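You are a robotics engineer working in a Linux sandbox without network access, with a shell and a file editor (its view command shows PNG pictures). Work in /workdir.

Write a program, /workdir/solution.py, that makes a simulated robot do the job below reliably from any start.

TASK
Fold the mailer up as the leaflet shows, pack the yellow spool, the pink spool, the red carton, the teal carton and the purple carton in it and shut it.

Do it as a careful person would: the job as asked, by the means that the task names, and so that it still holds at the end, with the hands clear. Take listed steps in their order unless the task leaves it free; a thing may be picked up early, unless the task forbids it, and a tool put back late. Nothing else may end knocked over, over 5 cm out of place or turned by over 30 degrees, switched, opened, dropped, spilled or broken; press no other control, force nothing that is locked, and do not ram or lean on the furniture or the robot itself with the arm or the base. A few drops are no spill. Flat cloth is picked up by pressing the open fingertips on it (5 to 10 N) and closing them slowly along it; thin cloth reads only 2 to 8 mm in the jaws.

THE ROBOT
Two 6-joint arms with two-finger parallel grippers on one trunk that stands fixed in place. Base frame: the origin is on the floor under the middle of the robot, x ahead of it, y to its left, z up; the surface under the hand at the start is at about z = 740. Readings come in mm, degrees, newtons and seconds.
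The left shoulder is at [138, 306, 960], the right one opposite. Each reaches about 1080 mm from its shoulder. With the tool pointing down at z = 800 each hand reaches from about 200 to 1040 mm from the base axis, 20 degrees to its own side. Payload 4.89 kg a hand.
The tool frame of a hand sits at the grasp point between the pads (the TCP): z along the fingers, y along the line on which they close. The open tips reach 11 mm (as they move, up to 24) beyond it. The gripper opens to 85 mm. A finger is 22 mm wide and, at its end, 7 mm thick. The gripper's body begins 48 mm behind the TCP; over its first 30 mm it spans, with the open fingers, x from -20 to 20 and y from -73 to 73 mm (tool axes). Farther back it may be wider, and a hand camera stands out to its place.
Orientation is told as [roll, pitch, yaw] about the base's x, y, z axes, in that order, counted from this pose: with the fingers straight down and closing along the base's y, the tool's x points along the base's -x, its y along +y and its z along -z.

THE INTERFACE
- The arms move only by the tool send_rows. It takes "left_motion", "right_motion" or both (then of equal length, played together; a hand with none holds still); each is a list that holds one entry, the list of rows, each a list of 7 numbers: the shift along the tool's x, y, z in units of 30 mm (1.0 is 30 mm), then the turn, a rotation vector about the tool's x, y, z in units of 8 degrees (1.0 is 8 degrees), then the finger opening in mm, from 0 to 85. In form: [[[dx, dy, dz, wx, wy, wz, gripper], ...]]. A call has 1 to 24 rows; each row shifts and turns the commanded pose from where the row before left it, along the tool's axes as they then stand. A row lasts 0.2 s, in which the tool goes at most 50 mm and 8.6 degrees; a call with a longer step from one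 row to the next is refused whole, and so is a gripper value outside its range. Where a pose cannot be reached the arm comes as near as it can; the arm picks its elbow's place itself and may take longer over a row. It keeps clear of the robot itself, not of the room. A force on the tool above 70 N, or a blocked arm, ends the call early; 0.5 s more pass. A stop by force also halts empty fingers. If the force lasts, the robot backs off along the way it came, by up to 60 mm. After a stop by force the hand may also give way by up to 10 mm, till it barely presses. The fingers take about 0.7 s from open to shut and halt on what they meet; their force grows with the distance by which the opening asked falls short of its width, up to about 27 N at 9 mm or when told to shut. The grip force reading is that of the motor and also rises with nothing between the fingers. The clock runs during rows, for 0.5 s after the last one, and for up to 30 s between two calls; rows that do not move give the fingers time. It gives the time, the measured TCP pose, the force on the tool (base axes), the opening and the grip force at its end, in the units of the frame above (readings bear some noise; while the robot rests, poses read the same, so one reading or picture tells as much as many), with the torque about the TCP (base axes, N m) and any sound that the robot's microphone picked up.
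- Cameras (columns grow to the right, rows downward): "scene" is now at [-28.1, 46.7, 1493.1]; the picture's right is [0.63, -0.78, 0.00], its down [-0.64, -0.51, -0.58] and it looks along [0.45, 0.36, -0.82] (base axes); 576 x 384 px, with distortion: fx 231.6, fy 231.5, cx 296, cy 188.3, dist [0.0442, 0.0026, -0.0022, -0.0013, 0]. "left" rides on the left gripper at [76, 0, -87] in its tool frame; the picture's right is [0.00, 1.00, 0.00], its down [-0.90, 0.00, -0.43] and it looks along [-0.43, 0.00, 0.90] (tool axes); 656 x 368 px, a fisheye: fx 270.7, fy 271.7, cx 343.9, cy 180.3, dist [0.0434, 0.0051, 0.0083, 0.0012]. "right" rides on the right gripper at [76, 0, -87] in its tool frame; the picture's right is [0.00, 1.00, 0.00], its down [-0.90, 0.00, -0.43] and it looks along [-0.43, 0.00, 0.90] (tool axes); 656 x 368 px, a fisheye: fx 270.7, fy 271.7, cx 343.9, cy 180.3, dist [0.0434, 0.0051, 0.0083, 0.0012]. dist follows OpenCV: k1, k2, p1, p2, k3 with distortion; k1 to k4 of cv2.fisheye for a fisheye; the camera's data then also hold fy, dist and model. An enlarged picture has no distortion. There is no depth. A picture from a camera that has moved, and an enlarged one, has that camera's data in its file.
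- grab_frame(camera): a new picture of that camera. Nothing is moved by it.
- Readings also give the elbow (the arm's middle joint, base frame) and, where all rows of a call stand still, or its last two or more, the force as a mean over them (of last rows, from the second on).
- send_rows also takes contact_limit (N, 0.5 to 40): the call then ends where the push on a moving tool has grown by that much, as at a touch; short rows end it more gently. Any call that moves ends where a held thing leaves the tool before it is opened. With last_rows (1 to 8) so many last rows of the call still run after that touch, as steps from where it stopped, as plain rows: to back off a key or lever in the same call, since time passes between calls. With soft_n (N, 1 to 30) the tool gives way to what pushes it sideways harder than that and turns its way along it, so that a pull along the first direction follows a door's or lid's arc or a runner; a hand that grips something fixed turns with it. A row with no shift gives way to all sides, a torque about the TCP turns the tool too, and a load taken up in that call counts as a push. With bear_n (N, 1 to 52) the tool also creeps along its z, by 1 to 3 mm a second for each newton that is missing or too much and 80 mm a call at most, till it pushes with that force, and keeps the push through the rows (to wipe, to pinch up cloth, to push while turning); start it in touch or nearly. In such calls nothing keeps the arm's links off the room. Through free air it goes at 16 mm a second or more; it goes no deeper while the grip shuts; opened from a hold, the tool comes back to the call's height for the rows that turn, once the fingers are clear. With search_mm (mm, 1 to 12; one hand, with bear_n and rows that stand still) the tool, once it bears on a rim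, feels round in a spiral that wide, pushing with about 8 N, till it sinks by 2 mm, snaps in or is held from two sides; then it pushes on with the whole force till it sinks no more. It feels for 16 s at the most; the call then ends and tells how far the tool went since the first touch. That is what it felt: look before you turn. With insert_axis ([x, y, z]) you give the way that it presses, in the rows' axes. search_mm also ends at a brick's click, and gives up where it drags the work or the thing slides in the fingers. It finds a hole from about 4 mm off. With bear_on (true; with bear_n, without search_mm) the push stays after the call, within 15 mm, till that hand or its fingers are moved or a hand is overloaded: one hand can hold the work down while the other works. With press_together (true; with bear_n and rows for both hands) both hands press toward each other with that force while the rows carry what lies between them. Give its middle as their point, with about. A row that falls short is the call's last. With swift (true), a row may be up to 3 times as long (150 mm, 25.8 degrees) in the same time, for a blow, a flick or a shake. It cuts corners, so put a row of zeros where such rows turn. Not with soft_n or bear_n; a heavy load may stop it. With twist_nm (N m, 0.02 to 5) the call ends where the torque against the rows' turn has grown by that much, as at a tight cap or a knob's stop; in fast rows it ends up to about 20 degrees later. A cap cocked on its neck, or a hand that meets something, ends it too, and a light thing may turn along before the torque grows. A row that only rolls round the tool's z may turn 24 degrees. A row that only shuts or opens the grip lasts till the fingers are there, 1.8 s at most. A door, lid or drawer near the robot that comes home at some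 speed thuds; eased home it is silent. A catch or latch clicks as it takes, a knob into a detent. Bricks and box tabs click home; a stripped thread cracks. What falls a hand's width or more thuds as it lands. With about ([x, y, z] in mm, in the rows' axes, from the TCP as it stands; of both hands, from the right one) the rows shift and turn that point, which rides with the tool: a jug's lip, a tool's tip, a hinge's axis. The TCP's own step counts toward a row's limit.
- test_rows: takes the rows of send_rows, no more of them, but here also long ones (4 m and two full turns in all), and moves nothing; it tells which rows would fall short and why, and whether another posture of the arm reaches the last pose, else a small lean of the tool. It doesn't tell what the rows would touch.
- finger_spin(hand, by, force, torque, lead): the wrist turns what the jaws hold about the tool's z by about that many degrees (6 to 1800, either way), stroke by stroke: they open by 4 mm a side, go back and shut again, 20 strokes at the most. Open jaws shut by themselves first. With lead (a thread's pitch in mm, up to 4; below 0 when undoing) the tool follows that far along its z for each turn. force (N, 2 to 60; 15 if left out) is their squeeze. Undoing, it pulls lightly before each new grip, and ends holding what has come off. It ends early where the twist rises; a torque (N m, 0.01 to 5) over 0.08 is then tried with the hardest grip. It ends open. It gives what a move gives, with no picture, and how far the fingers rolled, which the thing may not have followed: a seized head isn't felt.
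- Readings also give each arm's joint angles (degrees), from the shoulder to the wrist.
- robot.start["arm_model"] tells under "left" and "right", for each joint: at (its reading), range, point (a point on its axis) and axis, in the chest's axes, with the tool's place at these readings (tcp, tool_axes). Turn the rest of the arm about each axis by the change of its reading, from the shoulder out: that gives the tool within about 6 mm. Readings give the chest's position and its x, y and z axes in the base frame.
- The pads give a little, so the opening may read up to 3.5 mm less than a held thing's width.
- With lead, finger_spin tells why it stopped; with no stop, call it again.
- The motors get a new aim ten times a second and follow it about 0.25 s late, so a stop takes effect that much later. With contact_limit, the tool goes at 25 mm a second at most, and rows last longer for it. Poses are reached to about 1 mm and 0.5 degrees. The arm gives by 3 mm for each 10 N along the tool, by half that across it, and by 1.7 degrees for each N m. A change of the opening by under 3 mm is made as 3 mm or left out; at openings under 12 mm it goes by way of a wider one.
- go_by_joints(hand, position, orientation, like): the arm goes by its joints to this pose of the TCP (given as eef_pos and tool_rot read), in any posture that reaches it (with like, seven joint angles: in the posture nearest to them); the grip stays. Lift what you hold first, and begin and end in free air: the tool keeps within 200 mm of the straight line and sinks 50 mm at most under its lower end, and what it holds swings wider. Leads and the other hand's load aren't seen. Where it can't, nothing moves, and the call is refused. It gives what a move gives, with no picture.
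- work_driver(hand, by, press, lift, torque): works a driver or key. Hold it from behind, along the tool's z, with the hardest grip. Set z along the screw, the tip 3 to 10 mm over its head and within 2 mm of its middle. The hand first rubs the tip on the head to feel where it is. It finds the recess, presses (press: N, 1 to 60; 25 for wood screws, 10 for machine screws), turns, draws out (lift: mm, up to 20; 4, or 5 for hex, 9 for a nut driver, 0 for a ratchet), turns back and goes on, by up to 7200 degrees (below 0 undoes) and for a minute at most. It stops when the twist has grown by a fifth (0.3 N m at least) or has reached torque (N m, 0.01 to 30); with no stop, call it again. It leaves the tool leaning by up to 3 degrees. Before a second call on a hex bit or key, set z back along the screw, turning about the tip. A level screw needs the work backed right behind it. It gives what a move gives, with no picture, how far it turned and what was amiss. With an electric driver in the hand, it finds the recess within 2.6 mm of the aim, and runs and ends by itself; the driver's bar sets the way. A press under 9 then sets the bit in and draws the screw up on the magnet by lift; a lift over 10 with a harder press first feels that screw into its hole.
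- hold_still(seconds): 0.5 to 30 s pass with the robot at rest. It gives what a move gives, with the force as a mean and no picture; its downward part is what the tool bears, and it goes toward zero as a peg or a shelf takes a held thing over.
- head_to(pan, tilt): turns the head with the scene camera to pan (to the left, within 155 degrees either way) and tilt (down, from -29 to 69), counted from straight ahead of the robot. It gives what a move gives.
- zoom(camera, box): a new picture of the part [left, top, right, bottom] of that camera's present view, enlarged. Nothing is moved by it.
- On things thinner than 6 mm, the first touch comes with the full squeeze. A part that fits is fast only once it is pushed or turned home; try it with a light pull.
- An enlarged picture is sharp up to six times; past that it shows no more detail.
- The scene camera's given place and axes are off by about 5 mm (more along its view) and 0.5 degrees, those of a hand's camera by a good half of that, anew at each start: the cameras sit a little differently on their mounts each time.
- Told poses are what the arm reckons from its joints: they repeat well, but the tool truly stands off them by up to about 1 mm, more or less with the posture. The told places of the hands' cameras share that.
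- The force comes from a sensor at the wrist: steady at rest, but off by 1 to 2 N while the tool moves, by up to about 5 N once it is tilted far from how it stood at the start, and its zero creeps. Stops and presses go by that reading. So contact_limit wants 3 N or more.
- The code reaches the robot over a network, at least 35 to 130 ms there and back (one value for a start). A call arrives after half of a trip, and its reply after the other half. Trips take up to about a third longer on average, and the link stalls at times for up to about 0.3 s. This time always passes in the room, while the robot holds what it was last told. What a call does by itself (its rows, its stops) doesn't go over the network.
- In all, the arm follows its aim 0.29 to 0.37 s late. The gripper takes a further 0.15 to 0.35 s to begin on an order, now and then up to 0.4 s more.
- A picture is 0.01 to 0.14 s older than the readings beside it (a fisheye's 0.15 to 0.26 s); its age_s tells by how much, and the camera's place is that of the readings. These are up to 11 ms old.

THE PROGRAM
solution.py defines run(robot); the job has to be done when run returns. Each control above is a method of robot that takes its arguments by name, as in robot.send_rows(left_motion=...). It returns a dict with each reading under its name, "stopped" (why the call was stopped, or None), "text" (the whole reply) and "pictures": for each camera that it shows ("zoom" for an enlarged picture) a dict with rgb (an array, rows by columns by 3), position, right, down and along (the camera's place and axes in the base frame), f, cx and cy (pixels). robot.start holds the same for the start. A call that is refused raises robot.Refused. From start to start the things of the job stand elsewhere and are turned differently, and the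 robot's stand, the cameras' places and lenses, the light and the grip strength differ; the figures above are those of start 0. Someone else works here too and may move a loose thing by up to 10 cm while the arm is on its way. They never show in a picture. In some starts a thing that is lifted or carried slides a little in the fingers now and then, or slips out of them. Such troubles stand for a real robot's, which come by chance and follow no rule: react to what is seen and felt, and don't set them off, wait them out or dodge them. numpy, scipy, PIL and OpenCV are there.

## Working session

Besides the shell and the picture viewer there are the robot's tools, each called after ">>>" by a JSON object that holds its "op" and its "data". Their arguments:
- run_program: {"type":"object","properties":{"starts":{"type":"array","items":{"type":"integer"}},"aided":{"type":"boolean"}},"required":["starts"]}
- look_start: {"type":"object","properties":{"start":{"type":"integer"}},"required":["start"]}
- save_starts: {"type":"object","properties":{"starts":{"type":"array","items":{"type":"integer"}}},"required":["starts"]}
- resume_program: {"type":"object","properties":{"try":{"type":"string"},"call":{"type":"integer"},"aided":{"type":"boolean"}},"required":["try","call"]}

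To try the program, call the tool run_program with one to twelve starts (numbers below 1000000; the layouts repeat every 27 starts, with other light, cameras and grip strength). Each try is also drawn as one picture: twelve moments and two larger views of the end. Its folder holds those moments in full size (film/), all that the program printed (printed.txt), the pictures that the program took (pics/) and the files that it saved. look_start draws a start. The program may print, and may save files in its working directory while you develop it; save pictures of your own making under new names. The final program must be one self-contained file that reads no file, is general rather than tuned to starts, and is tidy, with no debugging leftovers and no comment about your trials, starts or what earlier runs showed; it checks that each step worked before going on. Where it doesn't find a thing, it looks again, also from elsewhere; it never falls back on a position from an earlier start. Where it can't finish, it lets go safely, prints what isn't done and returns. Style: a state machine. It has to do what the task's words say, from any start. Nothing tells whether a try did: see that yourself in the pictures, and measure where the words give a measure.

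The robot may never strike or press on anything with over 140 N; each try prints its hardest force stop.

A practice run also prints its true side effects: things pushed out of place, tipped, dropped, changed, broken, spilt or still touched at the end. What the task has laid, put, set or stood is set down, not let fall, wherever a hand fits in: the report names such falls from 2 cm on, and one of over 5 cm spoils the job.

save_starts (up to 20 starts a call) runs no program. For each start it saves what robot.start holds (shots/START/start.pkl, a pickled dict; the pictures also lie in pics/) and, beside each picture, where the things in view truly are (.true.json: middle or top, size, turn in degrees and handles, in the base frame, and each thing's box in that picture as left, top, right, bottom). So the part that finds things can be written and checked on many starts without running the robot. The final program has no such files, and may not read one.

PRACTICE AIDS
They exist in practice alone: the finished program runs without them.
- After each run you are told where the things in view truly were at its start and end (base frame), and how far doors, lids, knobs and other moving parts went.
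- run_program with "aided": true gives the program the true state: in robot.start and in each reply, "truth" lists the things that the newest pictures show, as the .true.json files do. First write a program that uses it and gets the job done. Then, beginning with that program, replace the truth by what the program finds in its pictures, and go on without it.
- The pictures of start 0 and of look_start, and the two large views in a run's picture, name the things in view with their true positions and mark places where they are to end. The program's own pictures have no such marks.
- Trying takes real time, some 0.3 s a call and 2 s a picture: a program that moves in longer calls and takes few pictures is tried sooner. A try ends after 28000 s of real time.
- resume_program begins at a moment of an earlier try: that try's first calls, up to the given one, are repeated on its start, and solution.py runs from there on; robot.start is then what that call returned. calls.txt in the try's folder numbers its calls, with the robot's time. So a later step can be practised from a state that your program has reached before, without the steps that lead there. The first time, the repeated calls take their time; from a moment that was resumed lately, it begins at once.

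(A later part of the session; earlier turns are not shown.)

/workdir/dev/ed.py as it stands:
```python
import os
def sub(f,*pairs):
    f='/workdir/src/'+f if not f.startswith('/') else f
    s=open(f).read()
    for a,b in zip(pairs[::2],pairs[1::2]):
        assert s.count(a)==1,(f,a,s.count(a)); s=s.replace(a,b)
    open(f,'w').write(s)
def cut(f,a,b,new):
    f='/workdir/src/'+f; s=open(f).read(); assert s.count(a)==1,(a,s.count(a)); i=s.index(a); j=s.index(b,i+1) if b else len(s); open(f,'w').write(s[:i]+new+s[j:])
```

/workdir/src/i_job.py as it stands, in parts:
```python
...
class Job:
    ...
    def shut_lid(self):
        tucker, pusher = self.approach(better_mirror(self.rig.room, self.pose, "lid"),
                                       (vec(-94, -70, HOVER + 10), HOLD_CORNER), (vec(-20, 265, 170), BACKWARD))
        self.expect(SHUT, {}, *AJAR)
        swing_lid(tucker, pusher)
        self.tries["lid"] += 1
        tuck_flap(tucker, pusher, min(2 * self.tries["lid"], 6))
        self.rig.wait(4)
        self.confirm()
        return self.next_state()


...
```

>>> {"op": "resume_program", "data": {"try": "054_start117", "call": 407, "aided": true}}

```text
start 117: the program ran to its end; ended at 723 s after 31 calls; force stops 0; side effects: none; picture: runs/057_start117/film.png
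truly, at the start (base frame, mm): mailer middle [722.0, -98.0, 741.0], turned -112.0 degrees; yellow spool middle [734.0, 134.0, 748.0], turned 34.0 degrees; mailer inside top [723.0, -99.0, 743.0], turned -112.0 degrees; pink spool middle [786.0, 273.0, 748.0], turned -106.0 degrees; red carton middle [417.0, -195.0, 748.0], turned -58.0 degrees; teal carton middle [429.0, -308.0, 748.0], turned -12.0 degrees; purple carton middle [473.0, -83.0, 748.0], turned 134.0 degrees; mailer right side middle [675.0, -215.0, 741.0], turned to 0.0 degrees (shut 90.0, open 0.0); mailer right back ear middle [764.0, -250.0, 741.0], turned to 0.0 degrees (shut 90.0, open 0.0); mailer left front ear middle [678.0, 55.0, 741.0], turned to -0.0 degrees (shut 90.0, open 0.0); mailer right front ear middle [585.0, -178.0, 741.0], turned to -0.0 degrees (shut 90.0, open 0.0); mailer inner wall middle [583.0, -42.0, 741.0], turned to -0.0 degrees (shut 90.0, open 0.0); mailer right lid wing middle [855.0, -275.0, 741.0], turned to 0.0 degrees (shut 90.0, open 0.0); mailer wall top middle [608.0, -52.0, 741.0], turned to -0.0 degrees (shut 90.0, open 0.0); mailer front wall middle [633.0, -63.0, 741.0], turned to -0.0 degrees (shut 90.0, open 0.0); mailer left side middle [769.0, 19.0, 741.0], turned to 0.0 degrees (shut 90.0, open 0.0)
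truly, at the end (base frame, mm): mailer middle [610.0, -104.0, 741.0], turned -100.0 degrees
truly, parts that move: mailer right side turns from 90 (shut) to 0 (open) degrees: 0 at the start, 0 to 155.1 on the way, 89.5 at the end; mailer right back ear turns from 90 (shut) to 0 (open) degrees: 0 at the start, -59.6 to 165.3 on the way, 89.4 at the end; mailer left front ear turns from 90 (shut) to 0 (open) degrees: -0 at the start, -59.2 to 144.1 on the way, 89.6 at the end; mailer right front ear turns from 90 (shut) to 0 (open) degrees: -0 at the start, -59.7 to 144.9 on the way, 89.6 at the end; mailer inner wall turns from 90 (shut) to 0 (open) degrees: -0 at the start, -0 to 121.9 on the way, 88.2 at the end; mailer right lid wing turns from 90 (shut) to 0 (open) degrees: 0 at the start, 0 to 161.6 on the way, 93.7 at the end; mailer wall top turns from 90 (shut) to 0 (open) degrees: -0 at the start, -0 to 92.2 on the way, 91 at the end; mailer front wall turns from 90 (shut) to 0 (open) degrees: -0 at the start, -0 to 90.6 on the way, 89.4 at the end
```

```bash
cd /workdir; dev/lg 056 103 0 9999 230 | tail -16; dev/lg 057 117 0 9999 230 | tail -16
```

```text
 504 831.2 swing_lid:1349 l[20.6 110.3 115.2] F[0.2 0.6 -0.9] w0.0 | bw=59 fw=89 iw=87 lid=34 lf=50 rfe=90 rlw=92 rs=90 wt=92 
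 505 835.3 tuck_flap:1364 l[20.3 67.4 78.6] F[-1.3 -0.6 2.2] w62.4 | bw=80 fw=89 iw=87 lid=43 rbe=95 rfe=90 rlw=92 rs=90 wt=92 
 506 837.3 tuck_flap:1365 l[20.6 46.1 55.2] F[-1.8 0.8 1.3] w62.4 | bw=91 lbe=94 lid=58 lf=50 rbe=95 rfe=90 rlw=92 rs=90 wt=92 
 507 838.7 tuck_flap:1367 r[101.9 -75. 60.2] F[-0.9 0.3 -0.6] w0.0 | bw=91 lbe=94 lid=58 lf=50 rbe=95 rfe=90 rlw=92 rs=90 wt=92 
 508 840.2 tuck_flap:1368 r[110.1 -125. 79.2] F[-0.4 0.6 -0.4] w0.0 | bw=91 lbe=94 llw=92 lid=58 lf=50 rbe=95 rfe=90 rlw=92 rs=90 
 509 841.2 tuck_flap:1369 l[20.6 45. 52.8] F[-1.1 -0.4 1.7] w62.4 | bw=91 lbe=94 lid=63 lf=50 rbe=95 rfe=90 rlw=92 rs=90 wt=92 
 510 843.5 tuck_flap:1370 r[20. -92.9 88.8] F[-0. -0.2 -0.8] w0.0 | bw=91 fw=89 iw=87 lid=63 lf=50 rbe=95 rfe=90 rlw=92 wt=92 
 511 846.5 tuck_flap:1371 r[19.5 -63.9 68.6] F[-0. -4. -2.] w0.0 | bw=87 fw=89 iw=87 lid=66 lf=97 rbe=95 rfe=90 rlw=92 wt=92 
 512 848.4 tuck_flap:1373 l[20.4 45.2 50.6] F[-0.6 3.8 3.5] w63.6 r[19.3 -62.9 59.3] F[1.8 -4.1 -1.5] w0.0 | bw=86 fw=89 iw=87 lid=73 lf=99 rbe=95 rfe=90 rlw=92 wt=92 
 513 850.0 tuck_flap:1373 l[20.7 44.8 48.7] F[-2.6 3.1 4.1] w63.6 r[19.5 -64.2 54.5] F[1.7 -4.3 -2.2] w0.0 | bw=86 fw=89 iw=87 lid=76 lf=97 rbe=94 rfe=90 rlw=92 wt=92 
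 514 852.0 tuck_flap:1373 l[20.6 44.1 45.6] F[0.1 1.7 0.7] w62.1 r[19.8 -75. 55.7] F[-0.2 0. -1.4] w0.0 | bw=86 fw=89 iw=87 lid=83 lf=92 rbe=90 rfe=90 rlw=92 wt=92 stopped in row 5 (left hand): the held thing left the tool; the co
 515 853.3 tuck_flap:1373 l[20.1 42.2 44.1] F[-0.7 2.1 2.8] w62.1 r[20.1 -74.2 55.8] F[0.4 0.2 -1.5] w0.0 | bw=87 fw=89 iw=87 lid=84 lf=92 rbe=90 rfe=90 rlw=92 wt=92 
 516 854.5 tuck_flap:1374 r[29.9 -130.2 89.5] F[-0.3 -0.2 -1.6] w0.0 | bw=87 fw=89 lbe=90 lid=84 lf=92 rbe=90 rlw=92 rs=90 wt=92 
 517 856.2 tuck_flap:1376 l[19.8 41.5 39.4] F[-0.8 1.1 2.2] w61.5 | bw=87 fw=89 lbe=89 lid=92 lf=88 rbe=89 rlw=92 rs=90 wt=92 
 518 857.8 tuck_flap:1378 l[19.9 81.5 114.2] F[-0.9 -0.6 0.1] w61.5 | bw=87 fw=89 iw=87 lbe=89 lid=92 lf=87 rbe=89 rfe=90 wt=92 
 523 868.6 park:1492 l[-446.3 -127.5 290.4] F[1. 0.5 -0.9] w0.0 r[430.3 -202.2 289.5] F[-0.6 -0. -0.3] w0.0 | 
 419 687.1 swing_lid:1349 r[-20.2 109.5 115.4] F[-0.6 0.5 0.6] w0.0 | bw=58 fw=89 iw=88 lfe=90 llw=92 ls=90 lid=34 lf=50 wt=91 
 420 691.1 tuck_flap:1364 r[-19.9 67.7 79.] F[0.5 1.6 0.4] w61.7 | bw=80 fw=89 iw=88 lbe=93 lfe=90 llw=92 ls=90 lid=43 wt=91 
 421 693.0 tuck_flap:1365 r[-19.8 46.4 55.4] F[0.6 3.4 0.8] w61.7 | bw=91 lbe=93 lfe=90 llw=92 ls=90 lid=59 lf=50 rbe=94 wt=91 
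 422 694.4 tuck_flap:1367 l[-104.1 -72.8 60.8] F[0.5 -0.4 -0.4] w0.0 | bw=91 lbe=93 lfe=90 llw=92 ls=90 lid=58 lf=50 rbe=94 wt=91 
 423 695.7 tuck_flap:1368 l[-110.7 -125.3 80.1] F[0.5 -0.1 -0.6] w0.0 | bw=91 lbe=93 lfe=90 llw=92 ls=90 lid=58 lf=50 rbe=94 rlw=94 
 424 696.6 tuck_flap:1369 r[-20.1 44.8 53.] F[0.2 2.4 1.9] w62.0 | bw=91 lbe=93 lfe=90 llw=92 ls=90 lid=63 lf=50 rbe=94 rlw=94 
 425 698.8 tuck_flap:1370 l[-20.5 -91.7 88.5] F[0.6 0.9 0.1] w0.0 | bw=91 fw=89 iw=88 lbe=93 lfe=90 llw=92 lid=63 lf=50 wt=91 
 426 701.7 tuck_flap:1371 l[-20.7 -62.3 68.9] F[1.1 -2.9 -0.6] w0.0 | bw=86 fw=89 iw=88 lbe=93 lfe=90 llw=92 lid=66 lf=102 wt=91 
 427 703.5 tuck_flap:1373 l[-21.3 -62.4 59.8] F[0.8 -2.8 -0.8] w0.0 r[-20.3 44.4 52.1] F[0.3 3.1 6.5] w63.4 | bw=85 fw=89 iw=88 lbe=89 lfe=90 llw=92 lid=73 lf=102 wt=91 
 428 705.0 tuck_flap:1373 l[-21.1 -63.1 54.6] F[1.2 -2.7 -1.8] w0.0 r[-20.5 43.6 49.7] F[0.4 3. 7.8] w63.7 | bw=86 fw=89 iw=88 lbe=89 lfe=90 llw=91 lid=77 lf=102 wt=91 
 429 706.7 tuck_flap:1373 l[-20.5 -73.2 55.9] F[0.6 0.8 0.4] w0.0 r[-20. 43.5 46.2] F[-0.4 1.9 1.9] w62.0 | bw=86 fw=89 iw=88 lbe=89 lfe=90 llw=91 lid=83 lf=92 wt=91 stopped in row 3 (right hand): the held thing left the tool; the
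 430 708.2 tuck_flap:1373 l[-19.8 -74.2 55.7] F[0.3 0.6 -0.5] w0.0 r[-20. 42.8 44.4] F[0.4 2.8 3.8] w62.0 | bw=87 fw=89 iw=88 lbe=89 lfe=90 llw=91 lid=85 lf=92 wt=91 
 431 709.4 tuck_flap:1374 l[-29.7 -129.9 89.4] F[0.6 1.1 -0.1] w0.0 | bw=87 fw=89 lbe=89 llw=91 ls=90 lid=85 lf=92 rbe=89 wt=91 
 432 710.9 tuck_flap:1376 r[-19.8 42.3 39.6] F[-0.6 2.6 2.9] w62.0 | bw=88 fw=89 iw=88 lbe=89 llw=91 ls=90 lid=92 rbe=89 wt=91 
 433 712.5 tuck_flap:1378 r[-20.2 82.4 114.3] F[0.2 0.5 -0.4] w61.7 | bw=87 fw=89 iw=88 lbe=89 lfe=90 lid=93 lf=86 rbe=89 wt=91 
 438 722.8 park:1492 l[-348. -355.3 289.9] F[1.1 0.4 0.6] w0.0 r[360.4 -232.3 289.3] F[-0.6 1.1 -0.1] w0.0 | 
```

```bash
cd /workdir && cat > dev/p1.py <<'E'
from ed import *
sub('i_job.py','min(2 * self.tries["lid"], 6)','min(1.5 + 2 * self.tries["lid"], 7)')
E
cd dev && python3 p1.py && cd .. && dev/build dev/log.py
cat > dev/sm <<'E'
#!/usr/bin/env python3
# sm RUN : one-line summary per start
import sys,glob,re
for d in sorted(glob.glob(f'/workdir/runs/{sys.argv[1]}_start*'),key=lambda d:int(d.split('start')[-1])):
    pr=open(d+'/printed.txt').read().strip()
    try: L=open(d+'/log.txt').read().split('\n')
    except: print(d.split('/')[-1],pr); continue
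    loc=[l for l in L if '@ locate' in l]
    stops=[(l.split()[0],l.split()[2],re.search(r'stopped[^;]*',l)[0][:70]) for l in L if 'stopped' in l and 'left the tool' not in l and 'touch' not in l.split('stopped')[1][:60] and 'contact' not in l]
    print('==',d.split('/')[-1],'|',loc[-1].split('|')[1] if loc else '')
    for l in L:
        if l.startswith('!!'): print('    ',l)
    if pr: print('    ',pr.replace('\n','\n     ')[-900:])
    for s in stops: print('     stop',*s)
E
chmod +x dev/sm
```

```text
2050 solution.py
22:36:17
```

>>> {"op": "run_program", "data": {"starts": [219,220,222,226,227,229,232,233,234,235,105,110], "aided": true}}

```text
start 219: the program ran to its end; ended at 833 s after 475 calls; force stops 0; side effects: none; picture: runs/058_start219/film.png
truly, at the start (base frame, mm): mailer middle [724.0, 4.0, 741.0], turned -153.0 degrees; yellow spool middle [818.0, 252.0, 748.0], turned -46.0 degrees; mailer inside top [725.0, 2.0, 743.0], turned -153.0 degrees; pink spool middle [977.0, 226.0, 748.0], turned 34.0 degrees; red carton middle [639.0, -323.0, 748.0], turned 168.0 degrees; teal carton middle [488.0, -58.0, 748.0], turned 88.0 degrees; purple carton middle [593.0, -181.0, 748.0], turned 99.0 degrees; mailer inner wall middle [657.0, 138.0, 741.0], turned to -0.0 degrees (shut 90.0, open 0.0); mailer right lid wing middle [706.0, -217.0, 741.0], turned to 0.0 degrees (shut 90.0, open 0.0); mailer wall top middle [669.0, 114.0, 741.0], turned to -0.0 degrees (shut 90.0, open 0.0); mailer left front ear middle [792.0, 147.0, 741.0], turned to -0.0 degrees (shut 90.0, open 0.0); mailer front wall middle [681.0, 90.0, 741.0], turned to -0.0 degrees (shut 90.0, open 0.0); mailer lid flap middle [846.0, -240.0,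 741.0], turned to 0.0 degrees (shut 90.0, open 0.0); mailer right back ear middle [654.0, -137.0, 741.0], turned to 0.0 degrees (shut 90.0, open 0.0); mailer lid middle [807.0, -163.0, 741.0], turned to -0.0 degrees (shut 90.0, open 0.0); light switch rocker middle [978.0, -271.0, 1243.0], turned to 7.0 degrees (shut -7.0, open 7.0)
truly, at the end (base frame, mm): mailer middle [598.0, -70.0, 741.0], turned -113.0 degrees
truly, parts that move: mailer inner wall turns from 90 (shut) to 0 (open) degrees: -0 at the start, -0 to 109.3 on the way, 90.9 at the end; mailer right lid wing turns from 90 (shut) to 0 (open) degrees: 0 at the start, 0 to 158.2 on the way, 91.8 at the end; mailer wall top turns from 90 (shut) to 0 (open) degrees: -0 at the start, -0 to 97.8 on the way, 88.3 at the end; mailer left front ear turns from 90 (shut) to 0 (open) degrees: -0 at the start, -58.5 to 145.7 on the way, 89.6 at the end; mailer front wall turns from 90 (shut) to 0 (open) degrees: -0 at the start, -0 to 90.7 on the way, 89.4 at the end; mailer lid flap turns from 90 (shut) to 0 (open) degrees: 0 at the start, 0 to 106.2 on the way, 89.2 at the end; mailer right back ear turns from 90 (shut) to 0 (open) degrees: 0 at the start, -67.8 to 165 on the way, 89.4 at the end; mailer lid turns from 90 (shut) to 0 (open) degrees: -0 at the start, -0 to 89.8 on the way, 89.8 at the end

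start 220: the program ran to its end; ended at 992 s after 555 calls; force stops 0; side effects: none; picture: runs/058_start220/film.png
truly, at the start (base frame, mm): mailer middle [756.0, 4.0, 741.0], turned -139.0 degrees; yellow spool middle [863.0, 243.0, 748.0], turned -143.0 degrees; mailer inside top [757.0, 3.0, 743.0], turned -139.0 degrees; pink spool middle [912.0, 129.0, 748.0], turned 154.0 degrees; red carton middle [513.0, -62.0, 748.0], turned 120.0 degrees; teal carton middle [549.0, -212.0, 748.0], turned -93.0 degrees; purple carton middle [688.0, -280.0, 748.0], turned 43.0 degrees; mailer right back ear middle [723.0, -150.0, 741.0], turned to 0.0 degrees (shut 90.0, open 0.0); mailer right lid wing middle [791.0, -214.0, 741.0], turned to 0.0 degrees (shut 90.0, open 0.0); mailer right side middle [661.0, -77.0, 741.0], turned to 0.0 degrees (shut 90.0, open 0.0); mailer inner wall middle [659.0, 118.0, 741.0], turned to -0.0 degrees (shut 90.0, open 0.0); mailer wall top middle [676.0, 98.0, 741.0], turned to -0.0 degrees (shut 90.0, open 0.0); mailer front wall middle [694.0, 77.0, 741.0], turned to -0.0 degrees (shut 90.0, open 0.0); mailer right front ear middle [597.0, -3.0, 741.0], turned to -0.0 degrees (shut 90.0, open 0.0); mailer back wall middle [818.0, -68.0, 741.0], turned to -0.0 degrees (shut 90.0, open 0.0); mailer left front ear middle [788.0, 160.0, 741.0], turned to -0.0 degrees (shut 90.0, open 0.0)
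truly, at the end (base frame, mm): mailer middle [596.0, -114.0, 741.0], turned -99.0 degrees; yellow spool middle [863.0, 243.0, 748.0], turned -143.0 degrees; mailer inside top [597.0, -114.0, 743.0], turned -99.0 degrees; pink spool middle [912.0, 129.0, 748.0], turned 154.0 degrees; red carton middle [600.0, -117.0, 751.0], turned 81.0 degrees; teal carton middle [580.0, -244.0, 766.0], turned 73.0 degrees; purple carton middle [639.0, -124.0, 751.0], turned 81.0 degrees
truly, parts that move: mailer right back ear turns from 90 (shut) to 0 (open) degrees: 0 at the start, -55.9 to 166.4 on the way, 94.9 at the end; mailer right lid wing turns from 90 (shut) to 0 (open) degrees: 0 at the start, 0 to 156.2 on the way, 90.5 at the end; mailer right side turns from 90 (shut) to 0 (open) degrees: 0 at the start, 0 to 154 on the way, 89.7 at the end; mailer inner wall turns from 90 (shut) to 0 (open) degrees: -0 at the start, -0 to 125.6 on the way, 87 at the end; mailer wall top turns from 90 (shut) to 0 (open) degrees: -0 at the start, -0 to 93.8 on the way, 92.1 at the end; mailer front wall turns from 90 (shut) to 0 (open) degrees: -0 at the start, -0 to 90.6 on the way, 89.4 at the end; mailer right front ear turns from 90 (shut) to 0 (open) degrees: -0 at the start, -56 to 146 on the way, 89.6 at the end; mailer back wall turns from 90 (shut) to 0 (open) degrees: -0 at the start, -0.9 to 42.8 on the way, 39.8 at the end
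Trouble trying to crease the wings: the card has sprung back.
Trouble trying to pack the things: stopped in row 9 (right hand): the held thing left the tool; the commanded pose is now the measured one.
Trouble trying to make room to work: the teal carton cannot be gripped.
Trouble trying to make room to work: the teal carton cannot be gripped.
Trouble trying to make room to work: the teal carton cannot be gripped.
Trouble trying to make room to work: the teal carton cannot be gripped.
Trouble trying to make room to work: the teal carton cannot be gripped.
Not done: pack the things, shut the lid.

start 222: the program ran to its end; ended at 757 s after 440 calls; force stops 0; side effects: none; picture: runs/058_start222/film.png
truly, at the start (base frame, mm): mailer middle [627.0, 62.0, 741.0], turned -165.0 degrees; yellow spool middle [792.0, 367.0, 748.0], turned -139.0 degrees; mailer inside top [628.0, 60.0, 743.0], turned -165.0 degrees; pink spool middle [854.0, 192.0, 748.0], turned -43.0 degrees; red carton middle [441.0, -212.0, 748.0], turned -17.0 degrees; teal carton middle [683.0, -278.0, 748.0], turned -64.0 degrees; purple carton middle [411.0, -52.0, 748.0], turned -95.0 degrees; mailer right lid wing middle [563.0, -150.0, 741.0], turned to 0.0 degrees (shut 90.0, open 0.0); mailer lid middle [674.0, -118.0, 741.0], turned to -0.0 degrees (shut 90.0, open 0.0); mailer lid flap middle [696.0, -202.0, 741.0], turned to 0.0 degrees (shut 90.0, open 0.0); mailer right back ear middle [530.0, -62.0, 741.0], turned to 0.0 degrees (shut 90.0, open 0.0); mailer back wall middle [651.0, -31.0, 741.0], turned to -0.0 degrees (shut 90.0, open 0.0); mailer left lid wing middle [786.0, -92.0, 741.0], turned to 0.0 degrees (shut 90.0, open 0.0); mailer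 right side middle [506.0, 30.0, 741.0], turned to 0.0 degrees (shut 90.0, open 0.0); mailer left back ear middle [773.0, 1.0, 741.0], turned to 0.0 degrees (shut 90.0, open 0.0); mailer left side middle [749.0, 94.0, 741.0], turned to 0.0 degrees (shut 90.0, open 0.0)
truly, at the end (base frame, mm): mailer middle [574.0, -5.0, 741.0], turned -108.0 degrees
truly, parts that move: mailer right lid wing turns from 90 (shut) to 0 (open) degrees: 0 at the start, 0 to 157.1 on the way, 90.7 at the end; mailer lid turns from 90 (shut) to 0 (open) degrees: -0 at the start, -0 to 89.8 on the way, 89.8 at the end; mailer lid flap turns from 90 (shut) to 0 (open) degrees: 0 at the start, 0 to 105.7 on the way, 89.2 at the end; mailer right back ear turns from 90 (shut) to 0 (open) degrees: 0 at the start, -68 to 166.8 on the way, 89.4 at the end; mailer back wall turns from 90 (shut) to 0 (open) degrees: -0 at the start, -0.1 to 90.7 on the way, 87.1 at the end; mailer left lid wing turns from 90 (shut) to 0 (open) degrees: 0 at the start, 0 to 160.9 on the way, 92.9 at the end; mailer right side turns from 90 (shut) to 0 (open) degrees: 0 at the start, 0 to 157.6 on the way, 90.1 at the end; mailer left back ear turns from 90 (shut) to 0 (open) degrees: 0 at the start, -66.7 to 165 on the way, 89.4 at the end

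start 226: the program ran to its end; ended at 779 s after 446 calls; force stops 0; side effects: none; picture: runs/058_start226/film.png
truly, at the start (base frame, mm): mailer middle [621.0, 28.0, 741.0], turned -140.0 degrees; yellow spool middle [764.0, 200.0, 748.0], turned 169.0 degrees; mailer inside top [622.0, 27.0, 743.0], turned -140.0 degrees; pink spool middle [869.0, 21.0, 748.0], turned -126.0 degrees; red carton middle [511.0, -176.0, 748.0], turned -129.0 degrees; teal carton middle [431.0, -98.0, 748.0], turned 134.0 degrees; purple carton middle [675.0, -332.0, 748.0], turned 163.0 degrees; mailer left front ear middle [655.0, 183.0, 741.0], turned to -0.0 degrees (shut 90.0, open 0.0); light switch rocker middle [943.0, -307.0, 1243.0], turned to 7.0 degrees (shut -7.0, open 7.0); mailer right lid wing middle [653.0, -191.0, 741.0], turned to 0.0 degrees (shut 90.0, open 0.0); mailer inner wall middle [525.0, 143.0, 741.0], turned to -0.0 degrees (shut 90.0, open 0.0); mailer wall top middle [542.0, 123.0, 741.0], turned to -0.0 degrees (shut 90.0, open 0.0); mailer left side middle [718.0, 108.0, 741.0], turned to 0.0 degrees (shut 90.0, open 0.0); mailer front wall middle [560.0, 102.0, 741.0], turned to -0.0 degrees (shut 90.0, open 0.0); mailer lid flap middle [794.0, -182.0, 741.0], turned to 0.0 degrees (shut 90.0, open 0.0); mailer right back ear middle [585.0, -125.0, 741.0], turned to 0.0 degrees (shut 90.0, open 0.0)
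truly, at the end (base frame, mm): mailer middle [578.0, -80.0, 741.0], turned -114.0 degrees; mailer right side middle [537.0, -173.0, 766.0], turned to 89.9 degrees (shut 90.0, open 0.0); mailer right lid wing middle [542.0, -169.0, 772.0], turned to 91.9 degrees (shut 90.0, open 0.0)
truly, parts that move: mailer left front ear turns from 90 (shut) to 0 (open) degrees: -0 at the start, -60.2 to 144.4 on the way, 89.6 at the end; light switch rocker turns from -7 (shut) to 7 (open) degrees: 7 at the start, 7 to 7 on the way, 7 at the end; mailer right lid wing turns from 90 (shut) to 0 (open) degrees: 0 at the start, 0 to 158.8 on the way, 91.9 at the end; mailer inner wall turns from 90 (shut) to 0 (open) degrees: -0 at the start, -0 to 108.6 on the way, 93.4 at the end; mailer wall top turns from 90 (shut) to 0 (open) degrees: -0 at the start, -0 to 97.6 on the way, 85.7 at the end; mailer left side turns from 90 (shut) to 0 (open) degrees: 0 at the start, 0 to 155.3 on the way, 90.1 at the end; mailer front wall turns from 90 (shut) to 0 (open) degrees: -0 at the start, -0 to 90.7 on the way, 89.4 at the end; mailer lid flap turns from 90 (shut) to 0 (open) degrees: 0 at the start, 0 to 103.9 on the way, 87.7 at the end

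start 227: the program ran to its end; ended at 835 s after 486 calls; force stops 0; side effects: none; picture: runs/058_start227/film.png
truly, at the start (base frame, mm): mailer middle [720.0, 13.0, 741.0], turned -117.0 degrees; yellow spool middle [813.0, 201.0, 748.0], turned 133.0 degrees; mailer inside top [721.0, 12.0, 743.0], turned -117.0 degrees; pink spool middle [893.0, 162.0, 748.0], turned -3.0 degrees; red carton middle [387.0, -73.0, 748.0], turned -57.0 degrees; teal carton middle [450.0, -23.0, 748.0], turned -153.0 degrees; purple carton middle [509.0, -191.0, 748.0], turned -143.0 degrees; mailer left front ear middle [689.0, 168.0, 741.0], turned to -0.0 degrees (shut 90.0, open 0.0); mailer inner wall middle [585.0, 80.0, 741.0], turned to -0.0 degrees (shut 90.0, open 0.0); mailer wall top middle [609.0, 68.0, 741.0], turned to -0.0 degrees (shut 90.0, open 0.0); mailer front wall middle [634.0, 55.0, 741.0], turned to -0.0 degrees (shut 90.0, open 0.0); mailer left side middle [776.0, 125.0, 741.0], turned to 0.0 degrees (shut 90.0, open 0.0); mailer right side middle [663.0, -100.0, 741.0], turned to 0.0 degrees (shut 90.0, open 0.0); mailer right front ear middle [576.0, -56.0, 741.0], turned to -0.0 degrees (shut 90.0, open 0.0); mailer right back ear middle [749.0, -142.0, 741.0], turned to 0.0 degrees (shut 90.0, open 0.0); mailer right lid wing middle [838.0, -175.0, 741.0], turned to 0.0 degrees (shut 90.0, open 0.0)
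truly, at the end (base frame, mm): mailer middle [597.0, -61.0, 741.0], turned -113.0 degrees; mailer right side middle [557.0, -155.0, 766.0], turned to 89.2 degrees (shut 90.0, open 0.0); mailer right lid wing middle [562.0, -151.0, 773.0], turned to 92.2 degrees (shut 90.0, open 0.0)
truly, parts that move: mailer left front ear turns from 90 (shut) to 0 (open) degrees: -0 at the start, -36.3 to 143.7 on the way, 89.6 at the end; mailer inner wall turns from 90 (shut) to 0 (open) degrees: -0 at the start, -0 to 123 on the way, 90.9 at the end; mailer wall top turns from 90 (shut) to 0 (open) degrees: -0 at the start, -0 to 89.7 on the way, 88.3 at the end; mailer front wall turns from 90 (shut) to 0 (open) degrees: -0 at the start, -0 to 90.6 on the way, 89.4 at the end; mailer left side turns from 90 (shut) to 0 (open) degrees: 0 at the start, 0 to 148.8 on the way, 89.2 at the end; mailer right side turns from 90 (shut) to 0 (open) degrees: 0 at the start, 0 to 152.5 on the way, 89.2 at the end; mailer right front ear turns from 90 (shut) to 0 (open) degrees: -0 at the start, -50.6 to 144.1 on the way, 89.6 at the end; mailer right back ear turns from 90 (shut) to 0 (open) degrees: 0 at the start, -50.6 to 165.4 on the way, 89.4 at the end
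Trouble trying to roll over the front wall and lock its tabs: the inner wall is not under the finger.
Trouble trying to fold up the back wall: the hand does not bear on the front wall.

start 229: the program ran to its end; ended at 835 s after 461 calls; force stops 0; side effects: none; picture: runs/058_start229/film.png
truly, at the start (base frame, mm): mailer middle [704.0, -7.0, 741.0], turned -134.0 degrees; yellow spool middle [965.0, 265.0, 748.0], turned 64.0 degrees; mailer inside top [705.0, -8.0, 743.0], turned -134.0 degrees; pink spool middle [854.0, 248.0, 748.0], turned 90.0 degrees; red carton middle [436.0, -21.0, 748.0], turned 25.0 degrees; teal carton middle [478.0, -113.0, 748.0], turned 70.0 degrees; purple carton middle [420.0, -201.0, 748.0], turned -24.0 degrees; mailer right back ear middle [684.0, -163.0, 741.0], turned to 0.0 degrees (shut 90.0, open 0.0); mailer right side middle [616.0, -96.0, 741.0], turned to 0.0 degrees (shut 90.0, open 0.0); mailer right lid wing middle [758.0, -221.0, 741.0], turned to 0.0 degrees (shut 90.0, open 0.0); mailer left front ear middle [722.0, 151.0, 741.0], turned to -0.0 degrees (shut 90.0, open 0.0); mailer inner wall middle [596.0, 98.0, 741.0], turned to -0.0 degrees (shut 90.0, open 0.0); mailer right front ear middle [546.0, -28.0, 741.0], turned to -0.0 degrees (shut 90.0, open 0.0); mailer wall top middle [616.0, 80.0, 741.0], turned to -0.0 degrees (shut 90.0, open 0.0); mailer back wall middle [772.0, -74.0, 741.0], turned to -0.0 degrees (shut 90.0, open 0.0); mailer front wall middle [635.0, 60.0, 741.0], turned to -0.0 degrees (shut 90.0, open 0.0)
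truly, at the end (base frame, mm): mailer middle [598.0, -69.0, 741.0], turned -112.0 degrees
truly, parts that move: mailer right back ear turns from 90 (shut) to 0 (open) degrees: 0 at the start, -53 to 164 on the way, 89.4 at the end; mailer right side turns from 90 (shut) to 0 (open) degrees: 0 at the start, 0 to 153.1 on the way, 89.9 at the end; mailer right lid wing turns from 90 (shut) to 0 (open) degrees: 0 at the start, 0 to 156.6 on the way, 90.8 at the end; mailer left front ear turns from 90 (shut) to 0 (open) degrees: -0 at the start, -61.9 to 146.5 on the way, 89.6 at the end; mailer inner wall turns from 90 (shut) to 0 (open) degrees: -0 at the start, -0 to 109.3 on the way, 90.2 at the end; mailer right front ear turns from 90 (shut) to 0 (open) degrees: -0 at the start, -53 to 145.1 on the way, 89.6 at the end; mailer wall top turns from 90 (shut) to 0 (open) degrees: -0 at the start, -0 to 97.6 on the way, 88.9 at the end; mailer back wall turns from 90 (shut) to 0 (open) degrees: -0 at the start, -0 to 90.6 on the way, 87.3 at the end

start 232: the program ran to its end; ended at 749 s after 428 calls; force stops 0; side effects: none; picture: runs/058_start232/film.png
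truly, at the start (base frame, mm): mailer middle [688.0, 101.0, 741.0], turned -168.0 degrees; yellow spool middle [829.0, 326.0, 748.0], turned 63.0 degrees; mailer inside top [689.0, 100.0, 743.0], turned -168.0 degrees; pink spool middle [886.0, 236.0, 748.0], turned 164.0 degrees; red carton middle [536.0, -312.0, 748.0], turned 178.0 degrees; teal carton middle [418.0, 47.0, 748.0], turned 143.0 degrees; purple carton middle [609.0, -250.0, 748.0], turned -73.0 degrees; mailer inner wall middle [658.0, 248.0, 741.0], turned to -0.0 degrees (shut 90.0, open 0.0); mailer wall top middle [663.0, 222.0, 741.0], turned to -0.0 degrees (shut 90.0, open 0.0); mailer front wall middle [669.0, 195.0, 741.0], turned to -0.0 degrees (shut 90.0, open 0.0); mailer lid flap middle [744.0, -165.0, 741.0], turned to 0.0 degrees (shut 90.0, open 0.0); mailer right lid wing middle [615.0, -107.0, 741.0], turned to 0.0 degrees (shut 90.0, open 0.0); mailer right front ear middle [545.0, 171.0, 741.0], turned to -0.0 degrees (shut 90.0, open 0.0); mailer left front ear middle [791.0, 223.0, 741.0], turned to -0.0 degrees (shut 90.0, open 0.0); mailer lid middle [727.0, -81.0, 741.0], turned to -0.0 degrees (shut 90.0, open 0.0); mailer right back ear middle [585.0, -18.0, 741.0], turned to 0.0 degrees (shut 90.0, open 0.0)
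truly, at the end (base frame, mm): mailer middle [580.0, -1.0, 741.0], turned -110.0 degrees
truly, parts that move: mailer inner wall turns from 90 (shut) to 0 (open) degrees: -0 at the start, -0 to 108.9 on the way, 92.8 at the end; mailer wall top turns from 90 (shut) to 0 (open) degrees: -0 at the start, -0 to 97.4 on the way, 86.4 at the end; mailer front wall turns from 90 (shut) to 0 (open) degrees: -0 at the start, -0 to 90.6 on the way, 89.4 at the end; mailer lid flap turns from 90 (shut) to 0 (open) degrees: 0 at the start, 0 to 103.5 on the way, 87.3 at the end; mailer right lid wing turns from 90 (shut) to 0 (open) degrees: 0 at the start, 0 to 157.6 on the way, 91.4 at the end; mailer right front ear turns from 90 (shut) to 0 (open) degrees: -0 at the start, -68 to 145.7 on the way, 89.6 at the end; mailer left front ear turns from 90 (shut) to 0 (open) degrees: -0 at the start, -66.1 to 144.5 on the way, 89.6 at the end; mailer lid turns from 90 (shut) to 0 (open) degrees: -0 at the start, -0 to 92.2 on the way, 92.2 at the end

start 233: the program ran to its end; ended at 815 s after 489 calls; force stops 0; side effects: none; picture: runs/058_start233/film.png
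truly, at the start (base frame, mm): mailer middle [683.0, 115.0, 741.0], turned -144.0 degrees; yellow spool middle [915.0, 289.0, 748.0], turned -120.0 degrees; mailer inside top [684.0, 113.0, 743.0], turned -144.0 degrees; pink spool middle [784.0, 394.0, 748.0], turned 141.0 degrees; red carton middle [613.0, -133.0, 748.0], turned -149.0 degrees; teal carton middle [489.0, -74.0, 748.0], turned 80.0 degrees; purple carton middle [538.0, -299.0, 748.0], turned -10.0 degrees; mailer right back ear middle [638.0, -36.0, 741.0], turned to 0.0 degrees (shut 90.0, open 0.0); mailer right lid wing middle [701.0, -106.0, 741.0], turned to 0.0 degrees (shut 90.0, open 0.0); mailer left front ear middle [727.0, 267.0, 741.0], turned to -0.0 degrees (shut 90.0, open 0.0); mailer inner wall middle [594.0, 236.0, 741.0], turned to -0.0 degrees (shut 90.0, open 0.0); mailer right side middle [581.0, 40.0, 741.0], turned to 0.0 degrees (shut 90.0, open 0.0); mailer wall top middle [610.0, 214.0, 741.0], turned to -0.0 degrees (shut 90.0, open 0.0); mailer front wall middle [626.0, 192.0, 741.0], turned to -0.0 degrees (shut 90.0, open 0.0); mailer left side middle [784.0, 189.0, 741.0], turned to 0.0 degrees (shut 90.0, open 0.0); mailer right front ear middle [524.0, 119.0, 741.0], turned to -0.0 degrees (shut 90.0, open 0.0)
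truly, at the end (base frame, mm): mailer middle [575.0, -6.0, 741.0], turned -109.0 degrees
truly, parts that move: mailer right back ear turns from 90 (shut) to 0 (open) degrees: 0 at the start, -58.1 to 165.6 on the way, 89.4 at the end; mailer right lid wing turns from 90 (shut) to 0 (open) degrees: 0 at the start, 0 to 156.9 on the way, 91 at the end; mailer left front ear turns from 90 (shut) to 0 (open) degrees: -0 at the start, -59.7 to 145 on the way, 89.6 at the end; mailer inner wall turns from 90 (shut) to 0 (open) degrees: -0 at the start, -0 to 127.2 on the way, 89.6 at the end; mailer right side turns from 90 (shut) to 0 (open) degrees: 0 at the start, 0 to 154.6 on the way, 89.4 at the end; mailer wall top turns from 90 (shut) to 0 (open) degrees: -0 at the start, -0 to 91 on the way, 89.6 at the end; mailer front wall turns from 90 (shut) to 0 (open) degrees: -0 at the start, -0 to 90.6 on the way, 89.4 at the end; mailer left side turns from 90 (shut) to 0 (open) degrees: 0 at the start, 0 to 155.1 on the way, 89.4 at the end

start 234: the program ran to its end; ended at 804 s after 456 calls; force stops 0; side effects: none; picture: runs/058_start234/film.png
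truly, at the start (base frame, mm): mailer middle [459.0, 306.0, 741.0], turned -86.0 degrees; yellow spool middle [375.0, 648.0, 748.0], turned -83.0 degrees; mailer inside top [461.0, 306.0, 743.0], turned -86.0 degrees; pink spool middle [503.0, 623.0, 748.0], turned -151.0 degrees; red carton middle [471.0, 1.0, 748.0], turned 123.0 degrees; teal carton middle [429.0, 100.0, 748.0], turned -44.0 degrees; purple carton middle [619.0, 100.0, 748.0], turned -152.0 degrees; mailer right back ear middle [564.0, 188.0, 741.0], turned to 0.0 degrees (shut 90.0, open 0.0); mailer left side middle [450.0, 431.0, 741.0], turned to 0.0 degrees (shut 90.0, open 0.0); mailer right side middle [469.0, 181.0, 741.0], turned to 0.0 degrees (shut 90.0, open 0.0); mailer left front ear middle [353.0, 424.0, 741.0], turned to -0.0 degrees (shut 90.0, open 0.0); mailer right lid wing middle [657.0, 206.0, 741.0], turned to 0.0 degrees (shut 90.0, open 0.0); mailer left back ear middle [545.0, 439.0, 741.0], turned to 0.0 degrees (shut 90.0, open 0.0); mailer right front ear middle [372.0, 173.0, 741.0], turned to -0.0 degrees (shut 90.0, open 0.0); mailer back wall middle [555.0, 313.0, 741.0], turned to -0.0 degrees (shut 90.0, open 0.0); mailer left lid wing middle [639.0, 435.0, 741.0], turned to 0.0 degrees (shut 90.0, open 0.0)
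truly, at the end (base frame, mm): mailer middle [525.0, 217.0, 741.0], turned -79.0 degrees
truly, parts that move: mailer right back ear turns from 90 (shut) to 0 (open) degrees: 0 at the start, -58.3 to 164 on the way, 89.4 at the end; mailer left side turns from 90 (shut) to 0 (open) degrees: 0 at the start, 0 to 156.3 on the way, 90 at the end; mailer right side turns from 90 (shut) to 0 (open) degrees: 0 at the start, 0 to 154.7 on the way, 89.9 at the end; mailer left front ear turns from 90 (shut) to 0 (open) degrees: -0 at the start, -63.8 to 146.6 on the way, 89.6 at the end; mailer right lid wing turns from 90 (shut) to 0 (open) degrees: 0 at the start, 0 to 159.8 on the way, 91.9 at the end; mailer left back ear turns from 90 (shut) to 0 (open) degrees: 0 at the start, -63.8 to 164.8 on the way, 89.4 at the end; mailer right front ear turns from 90 (shut) to 0 (open) degrees: -0 at the start, -58.3 to 145.2 on the way, 89.6 at the end; mailer back wall turns from 90 (shut) to 0 (open) degrees: -0 at the start, -0 to 90.7 on the way, 87.2 at the end

start 235: the program ran to its end; ended at 883 s after 516 calls; force stops 0; side effects: none; picture: runs/058_start235/film.png
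truly, at the start (base frame, mm): mailer middle [623.0, 449.0, 741.0], turned 107.0 degrees; yellow spool middle [326.0, 707.0, 748.0], turned -3.0 degrees; mailer inside top [622.0, 449.0, 743.0], turned 107.0 degrees; pink spool middle [403.0, 662.0, 748.0], turned -170.0 degrees; red carton middle [638.0, 97.0, 748.0], turned 147.0 degrees; teal carton middle [328.0, 235.0, 748.0], turned 91.0 degrees; purple carton middle [608.0, 208.0, 748.0], turned 128.0 degrees; mailer right lid wing middle [409.0, 505.0, 741.0], turned to 0.0 degrees (shut 90.0, open 0.0); mailer left lid wing middle [475.0, 285.0, 741.0], turned to 0.0 degrees (shut 90.0, open 0.0); mailer lid flap middle [363.0, 371.0, 741.0], turned to 0.0 degrees (shut 90.0, open 0.0); mailer lid middle [445.0, 396.0, 741.0], turned to 0.0 degrees (shut 90.0, open 0.0); mailer left back ear middle [568.0, 302.0, 741.0], turned to 0.0 degrees (shut 90.0, open 0.0); mailer right back ear middle [496.0, 542.0, 741.0], turned to 0.0 degrees (shut 90.0, open 0.0); mailer back wall middle [532.0, 422.0, 741.0], turned to -0.0 degrees (shut 90.0, open 0.0); mailer left side middle [660.0, 329.0, 741.0], turned to 0.0 degrees (shut 90.0, open 0.0); mailer right side middle [587.0, 570.0, 741.0], turned to 0.0 degrees (shut 90.0, open 0.0)
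truly, at the end (base frame, mm): mailer middle [488.0, 165.0, 741.0], turned -89.0 degrees
truly, parts that move: mailer right lid wing turns from 90 (shut) to 0 (open) degrees: 0 at the start, 0 to 162.8 on the way, 93.8 at the end; mailer left lid wing turns from 90 (shut) to 0 (open) degrees: 0 at the start, 0 to 161.5 on the way, 93.7 at the end; mailer lid flap turns from 90 (shut) to 0 (open) degrees: 0 at the start, 0 to 101.3 on the way, 87 at the end; mailer lid turns from 90 (shut) to 0 (open) degrees: 0 at the start, 0 to 92.6 on the way, 92.6 at the end; mailer left back ear turns from 90 (shut) to 0 (open) degrees: 0 at the start, -64.7 to 165.9 on the way, 89.4 at the end; mailer right back ear turns from 90 (shut) to 0 (open) degrees: 0 at the start, -66.1 to 165 on the way, 89.4 at the end; mailer back wall turns from 90 (shut) to 0 (open) degrees: -0 at the start, -0.7 to 90.7 on the way, 87.4 at the end; mailer left side turns from 90 (shut) to 0 (open) degrees: 0 at the start, 0 to 156.6 on the way, 89.2 at the end

start 105: the program ran to its end; ended at 819 s after 477 calls; force stops 0; side effects: none; picture: runs/058_start105/film.png
truly, at the start (base frame, mm): mailer middle [759.0, 49.0, 741.0], turned -148.0 degrees; yellow spool middle [975.0, 292.0, 748.0], turned -32.0 degrees; mailer inside top [760.0, 48.0, 743.0], turned -148.0 degrees; pink spool middle [869.0, 309.0, 748.0], turned 115.0 degrees; red carton middle [504.0, -26.0, 748.0], turned 44.0 degrees; teal carton middle [759.0, -300.0, 748.0], turned 88.0 degrees; purple carton middle [599.0, -134.0, 748.0], turned 145.0 degrees; mailer right back ear middle [703.0, -98.0, 741.0], turned to 0.0 degrees (shut 90.0, open 0.0); mailer right lid wing middle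 [762.0, -173.0, 741.0], turned to 0.0 degrees (shut 90.0, open 0.0); mailer right side middle [653.0, -18.0, 741.0], turned to 0.0 degrees (shut 90.0, open 0.0); mailer right front ear middle [601.0, 65.0, 741.0], turned to -0.0 degrees (shut 90.0, open 0.0); mailer back wall middle [810.0, -32.0, 741.0], turned to -0.0 degrees (shut 90.0, open 0.0); mailer inner wall middle [680.0, 176.0, 741.0], turned to -0.0 degrees (shut 90.0, open 0.0); mailer lid middle [858.0, -109.0, 741.0], turned to -0.0 degrees (shut 90.0, open 0.0); mailer wall top middle [694.0, 153.0, 741.0], turned to -0.0 degrees (shut 90.0, open 0.0); mailer lid flap middle [904.0, -182.0, 741.0], turned to 0.0 degrees (shut 90.0, open 0.0)
truly, at the end (base frame, mm): mailer middle [594.0, -69.0, 741.0], turned -105.0 degrees
truly, parts that move: mailer right back ear turns from 90 (shut) to 0 (open) degrees: 0 at the start, -59.3 to 164.2 on the way, 89.4 at the end; mailer right lid wing turns from 90 (shut) to 0 (open) degrees: 0 at the start, 0 to 158.2 on the way, 91.7 at the end; mailer right side turns from 90 (shut) to 0 (open) degrees: 0 at the start, 0 to 155 on the way, 90.3 at the end; mailer right front ear turns from 90 (shut) to 0 (open) degrees: -0 at the start, -59.3 to 144 on the way, 89.6 at the end; mailer back wall turns from 90 (shut) to 0 (open) degrees: -0 at the start, -0.2 to 90.7 on the way, 87.3 at the end; mailer inner wall turns from 90 (shut) to 0 (open) degrees: -0 at the start, -0 to 108.8 on the way, 91 at the end; mailer lid turns from 90 (shut) to 0 (open) degrees: -0 at the start, -0 to 92.2 on the way, 92.2 at the end; mailer wall top turns from 90 (shut) to 0 (open) degrees: -0 at the start, -0 to 98.2 on the way, 88.1 at the end
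Trouble trying to shut the lid: the hand does not bear on the front wall.

start 110: the program ran to its end; ended at 802 s after 446 calls; force stops 0; side effects: none; picture: runs/058_start110/film.png
truly, at the start (base frame, mm): mailer middle [673.0, 45.0, 741.0], turned -137.0 degrees; yellow spool middle [812.0, 258.0, 748.0], turned -116.0 degrees; mailer inside top [674.0, 44.0, 743.0], turned -137.0 degrees; pink spool middle [952.0, 188.0, 748.0], turned -91.0 degrees; red carton middle [299.0, -112.0, 748.0], turned -108.0 degrees; teal carton middle [452.0, -68.0, 748.0], turned 93.0 degrees; purple carton middle [641.0, -209.0, 748.0], turned 85.0 degrees; mailer right back ear middle [646.0, -110.0, 741.0], turned to 0.0 degrees (shut 90.0, open 0.0); mailer right side middle [581.0, -40.0, 741.0], turned to 0.0 degrees (shut 90.0, open 0.0); mailer right lid wing middle [717.0, -172.0, 741.0], turned to 0.0 degrees (shut 90.0, open 0.0); mailer left front ear middle [699.0, 202.0, 741.0], turned to -0.0 degrees (shut 90.0, open 0.0); mailer right front ear middle [515.0, 31.0, 741.0], turned to -0.0 degrees (shut 90.0, open 0.0); mailer inner wall middle [571.0, 155.0, 741.0], turned to -0.0 degrees (shut 90.0, open 0.0); mailer back wall middle [738.0, -25.0, 741.0], turned to -0.0 degrees (shut 90.0, open 0.0); mailer wall top middle [590.0, 135.0, 741.0], turned to -0.0 degrees (shut 90.0, open 0.0); mailer front wall middle [608.0, 115.0, 741.0], turned to -0.0 degrees (shut 90.0, open 0.0)
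truly, at the end (base frame, mm): mailer left lid wing middle [557.0, 118.0, 775.0], turned to 91.6 degrees (shut 90.0, open 0.0)
truly, parts that move: mailer right back ear turns from 90 (shut) to 0 (open) degrees: 0 at the start, -63.7 to 165.1 on the way, 89.4 at the end; mailer right side turns from 90 (shut) to 0 (open) degrees: 0 at the start, 0 to 156.3 on the way, 90.1 at the end; mailer right lid wing turns from 90 (shut) to 0 (open) degrees: 0 at the start, 0 to 157 on the way, 90.8 at the end; mailer left front ear turns from 90 (shut) to 0 (open) degrees: -0 at the start, -65.5 to 145.3 on the way, 89.6 at the end; mailer right front ear turns from 90 (shut) to 0 (open) degrees: -0 at the start, -63.7 to 145.2 on the way, 89.6 at the end; mailer inner wall turns from 90 (shut) to 0 (open) degrees: -0 at the start, -0 to 109.5 on the way, 94.1 at the end; mailer back wall turns from 90 (shut) to 0 (open) degrees: -0 at the start, -0 to 90.7 on the way, 87.1 at the end; mailer wall top turns from 90 (shut) to 0 (open) degrees: -0 at the start, -0 to 97.4 on the way, 85.1 at the end
```

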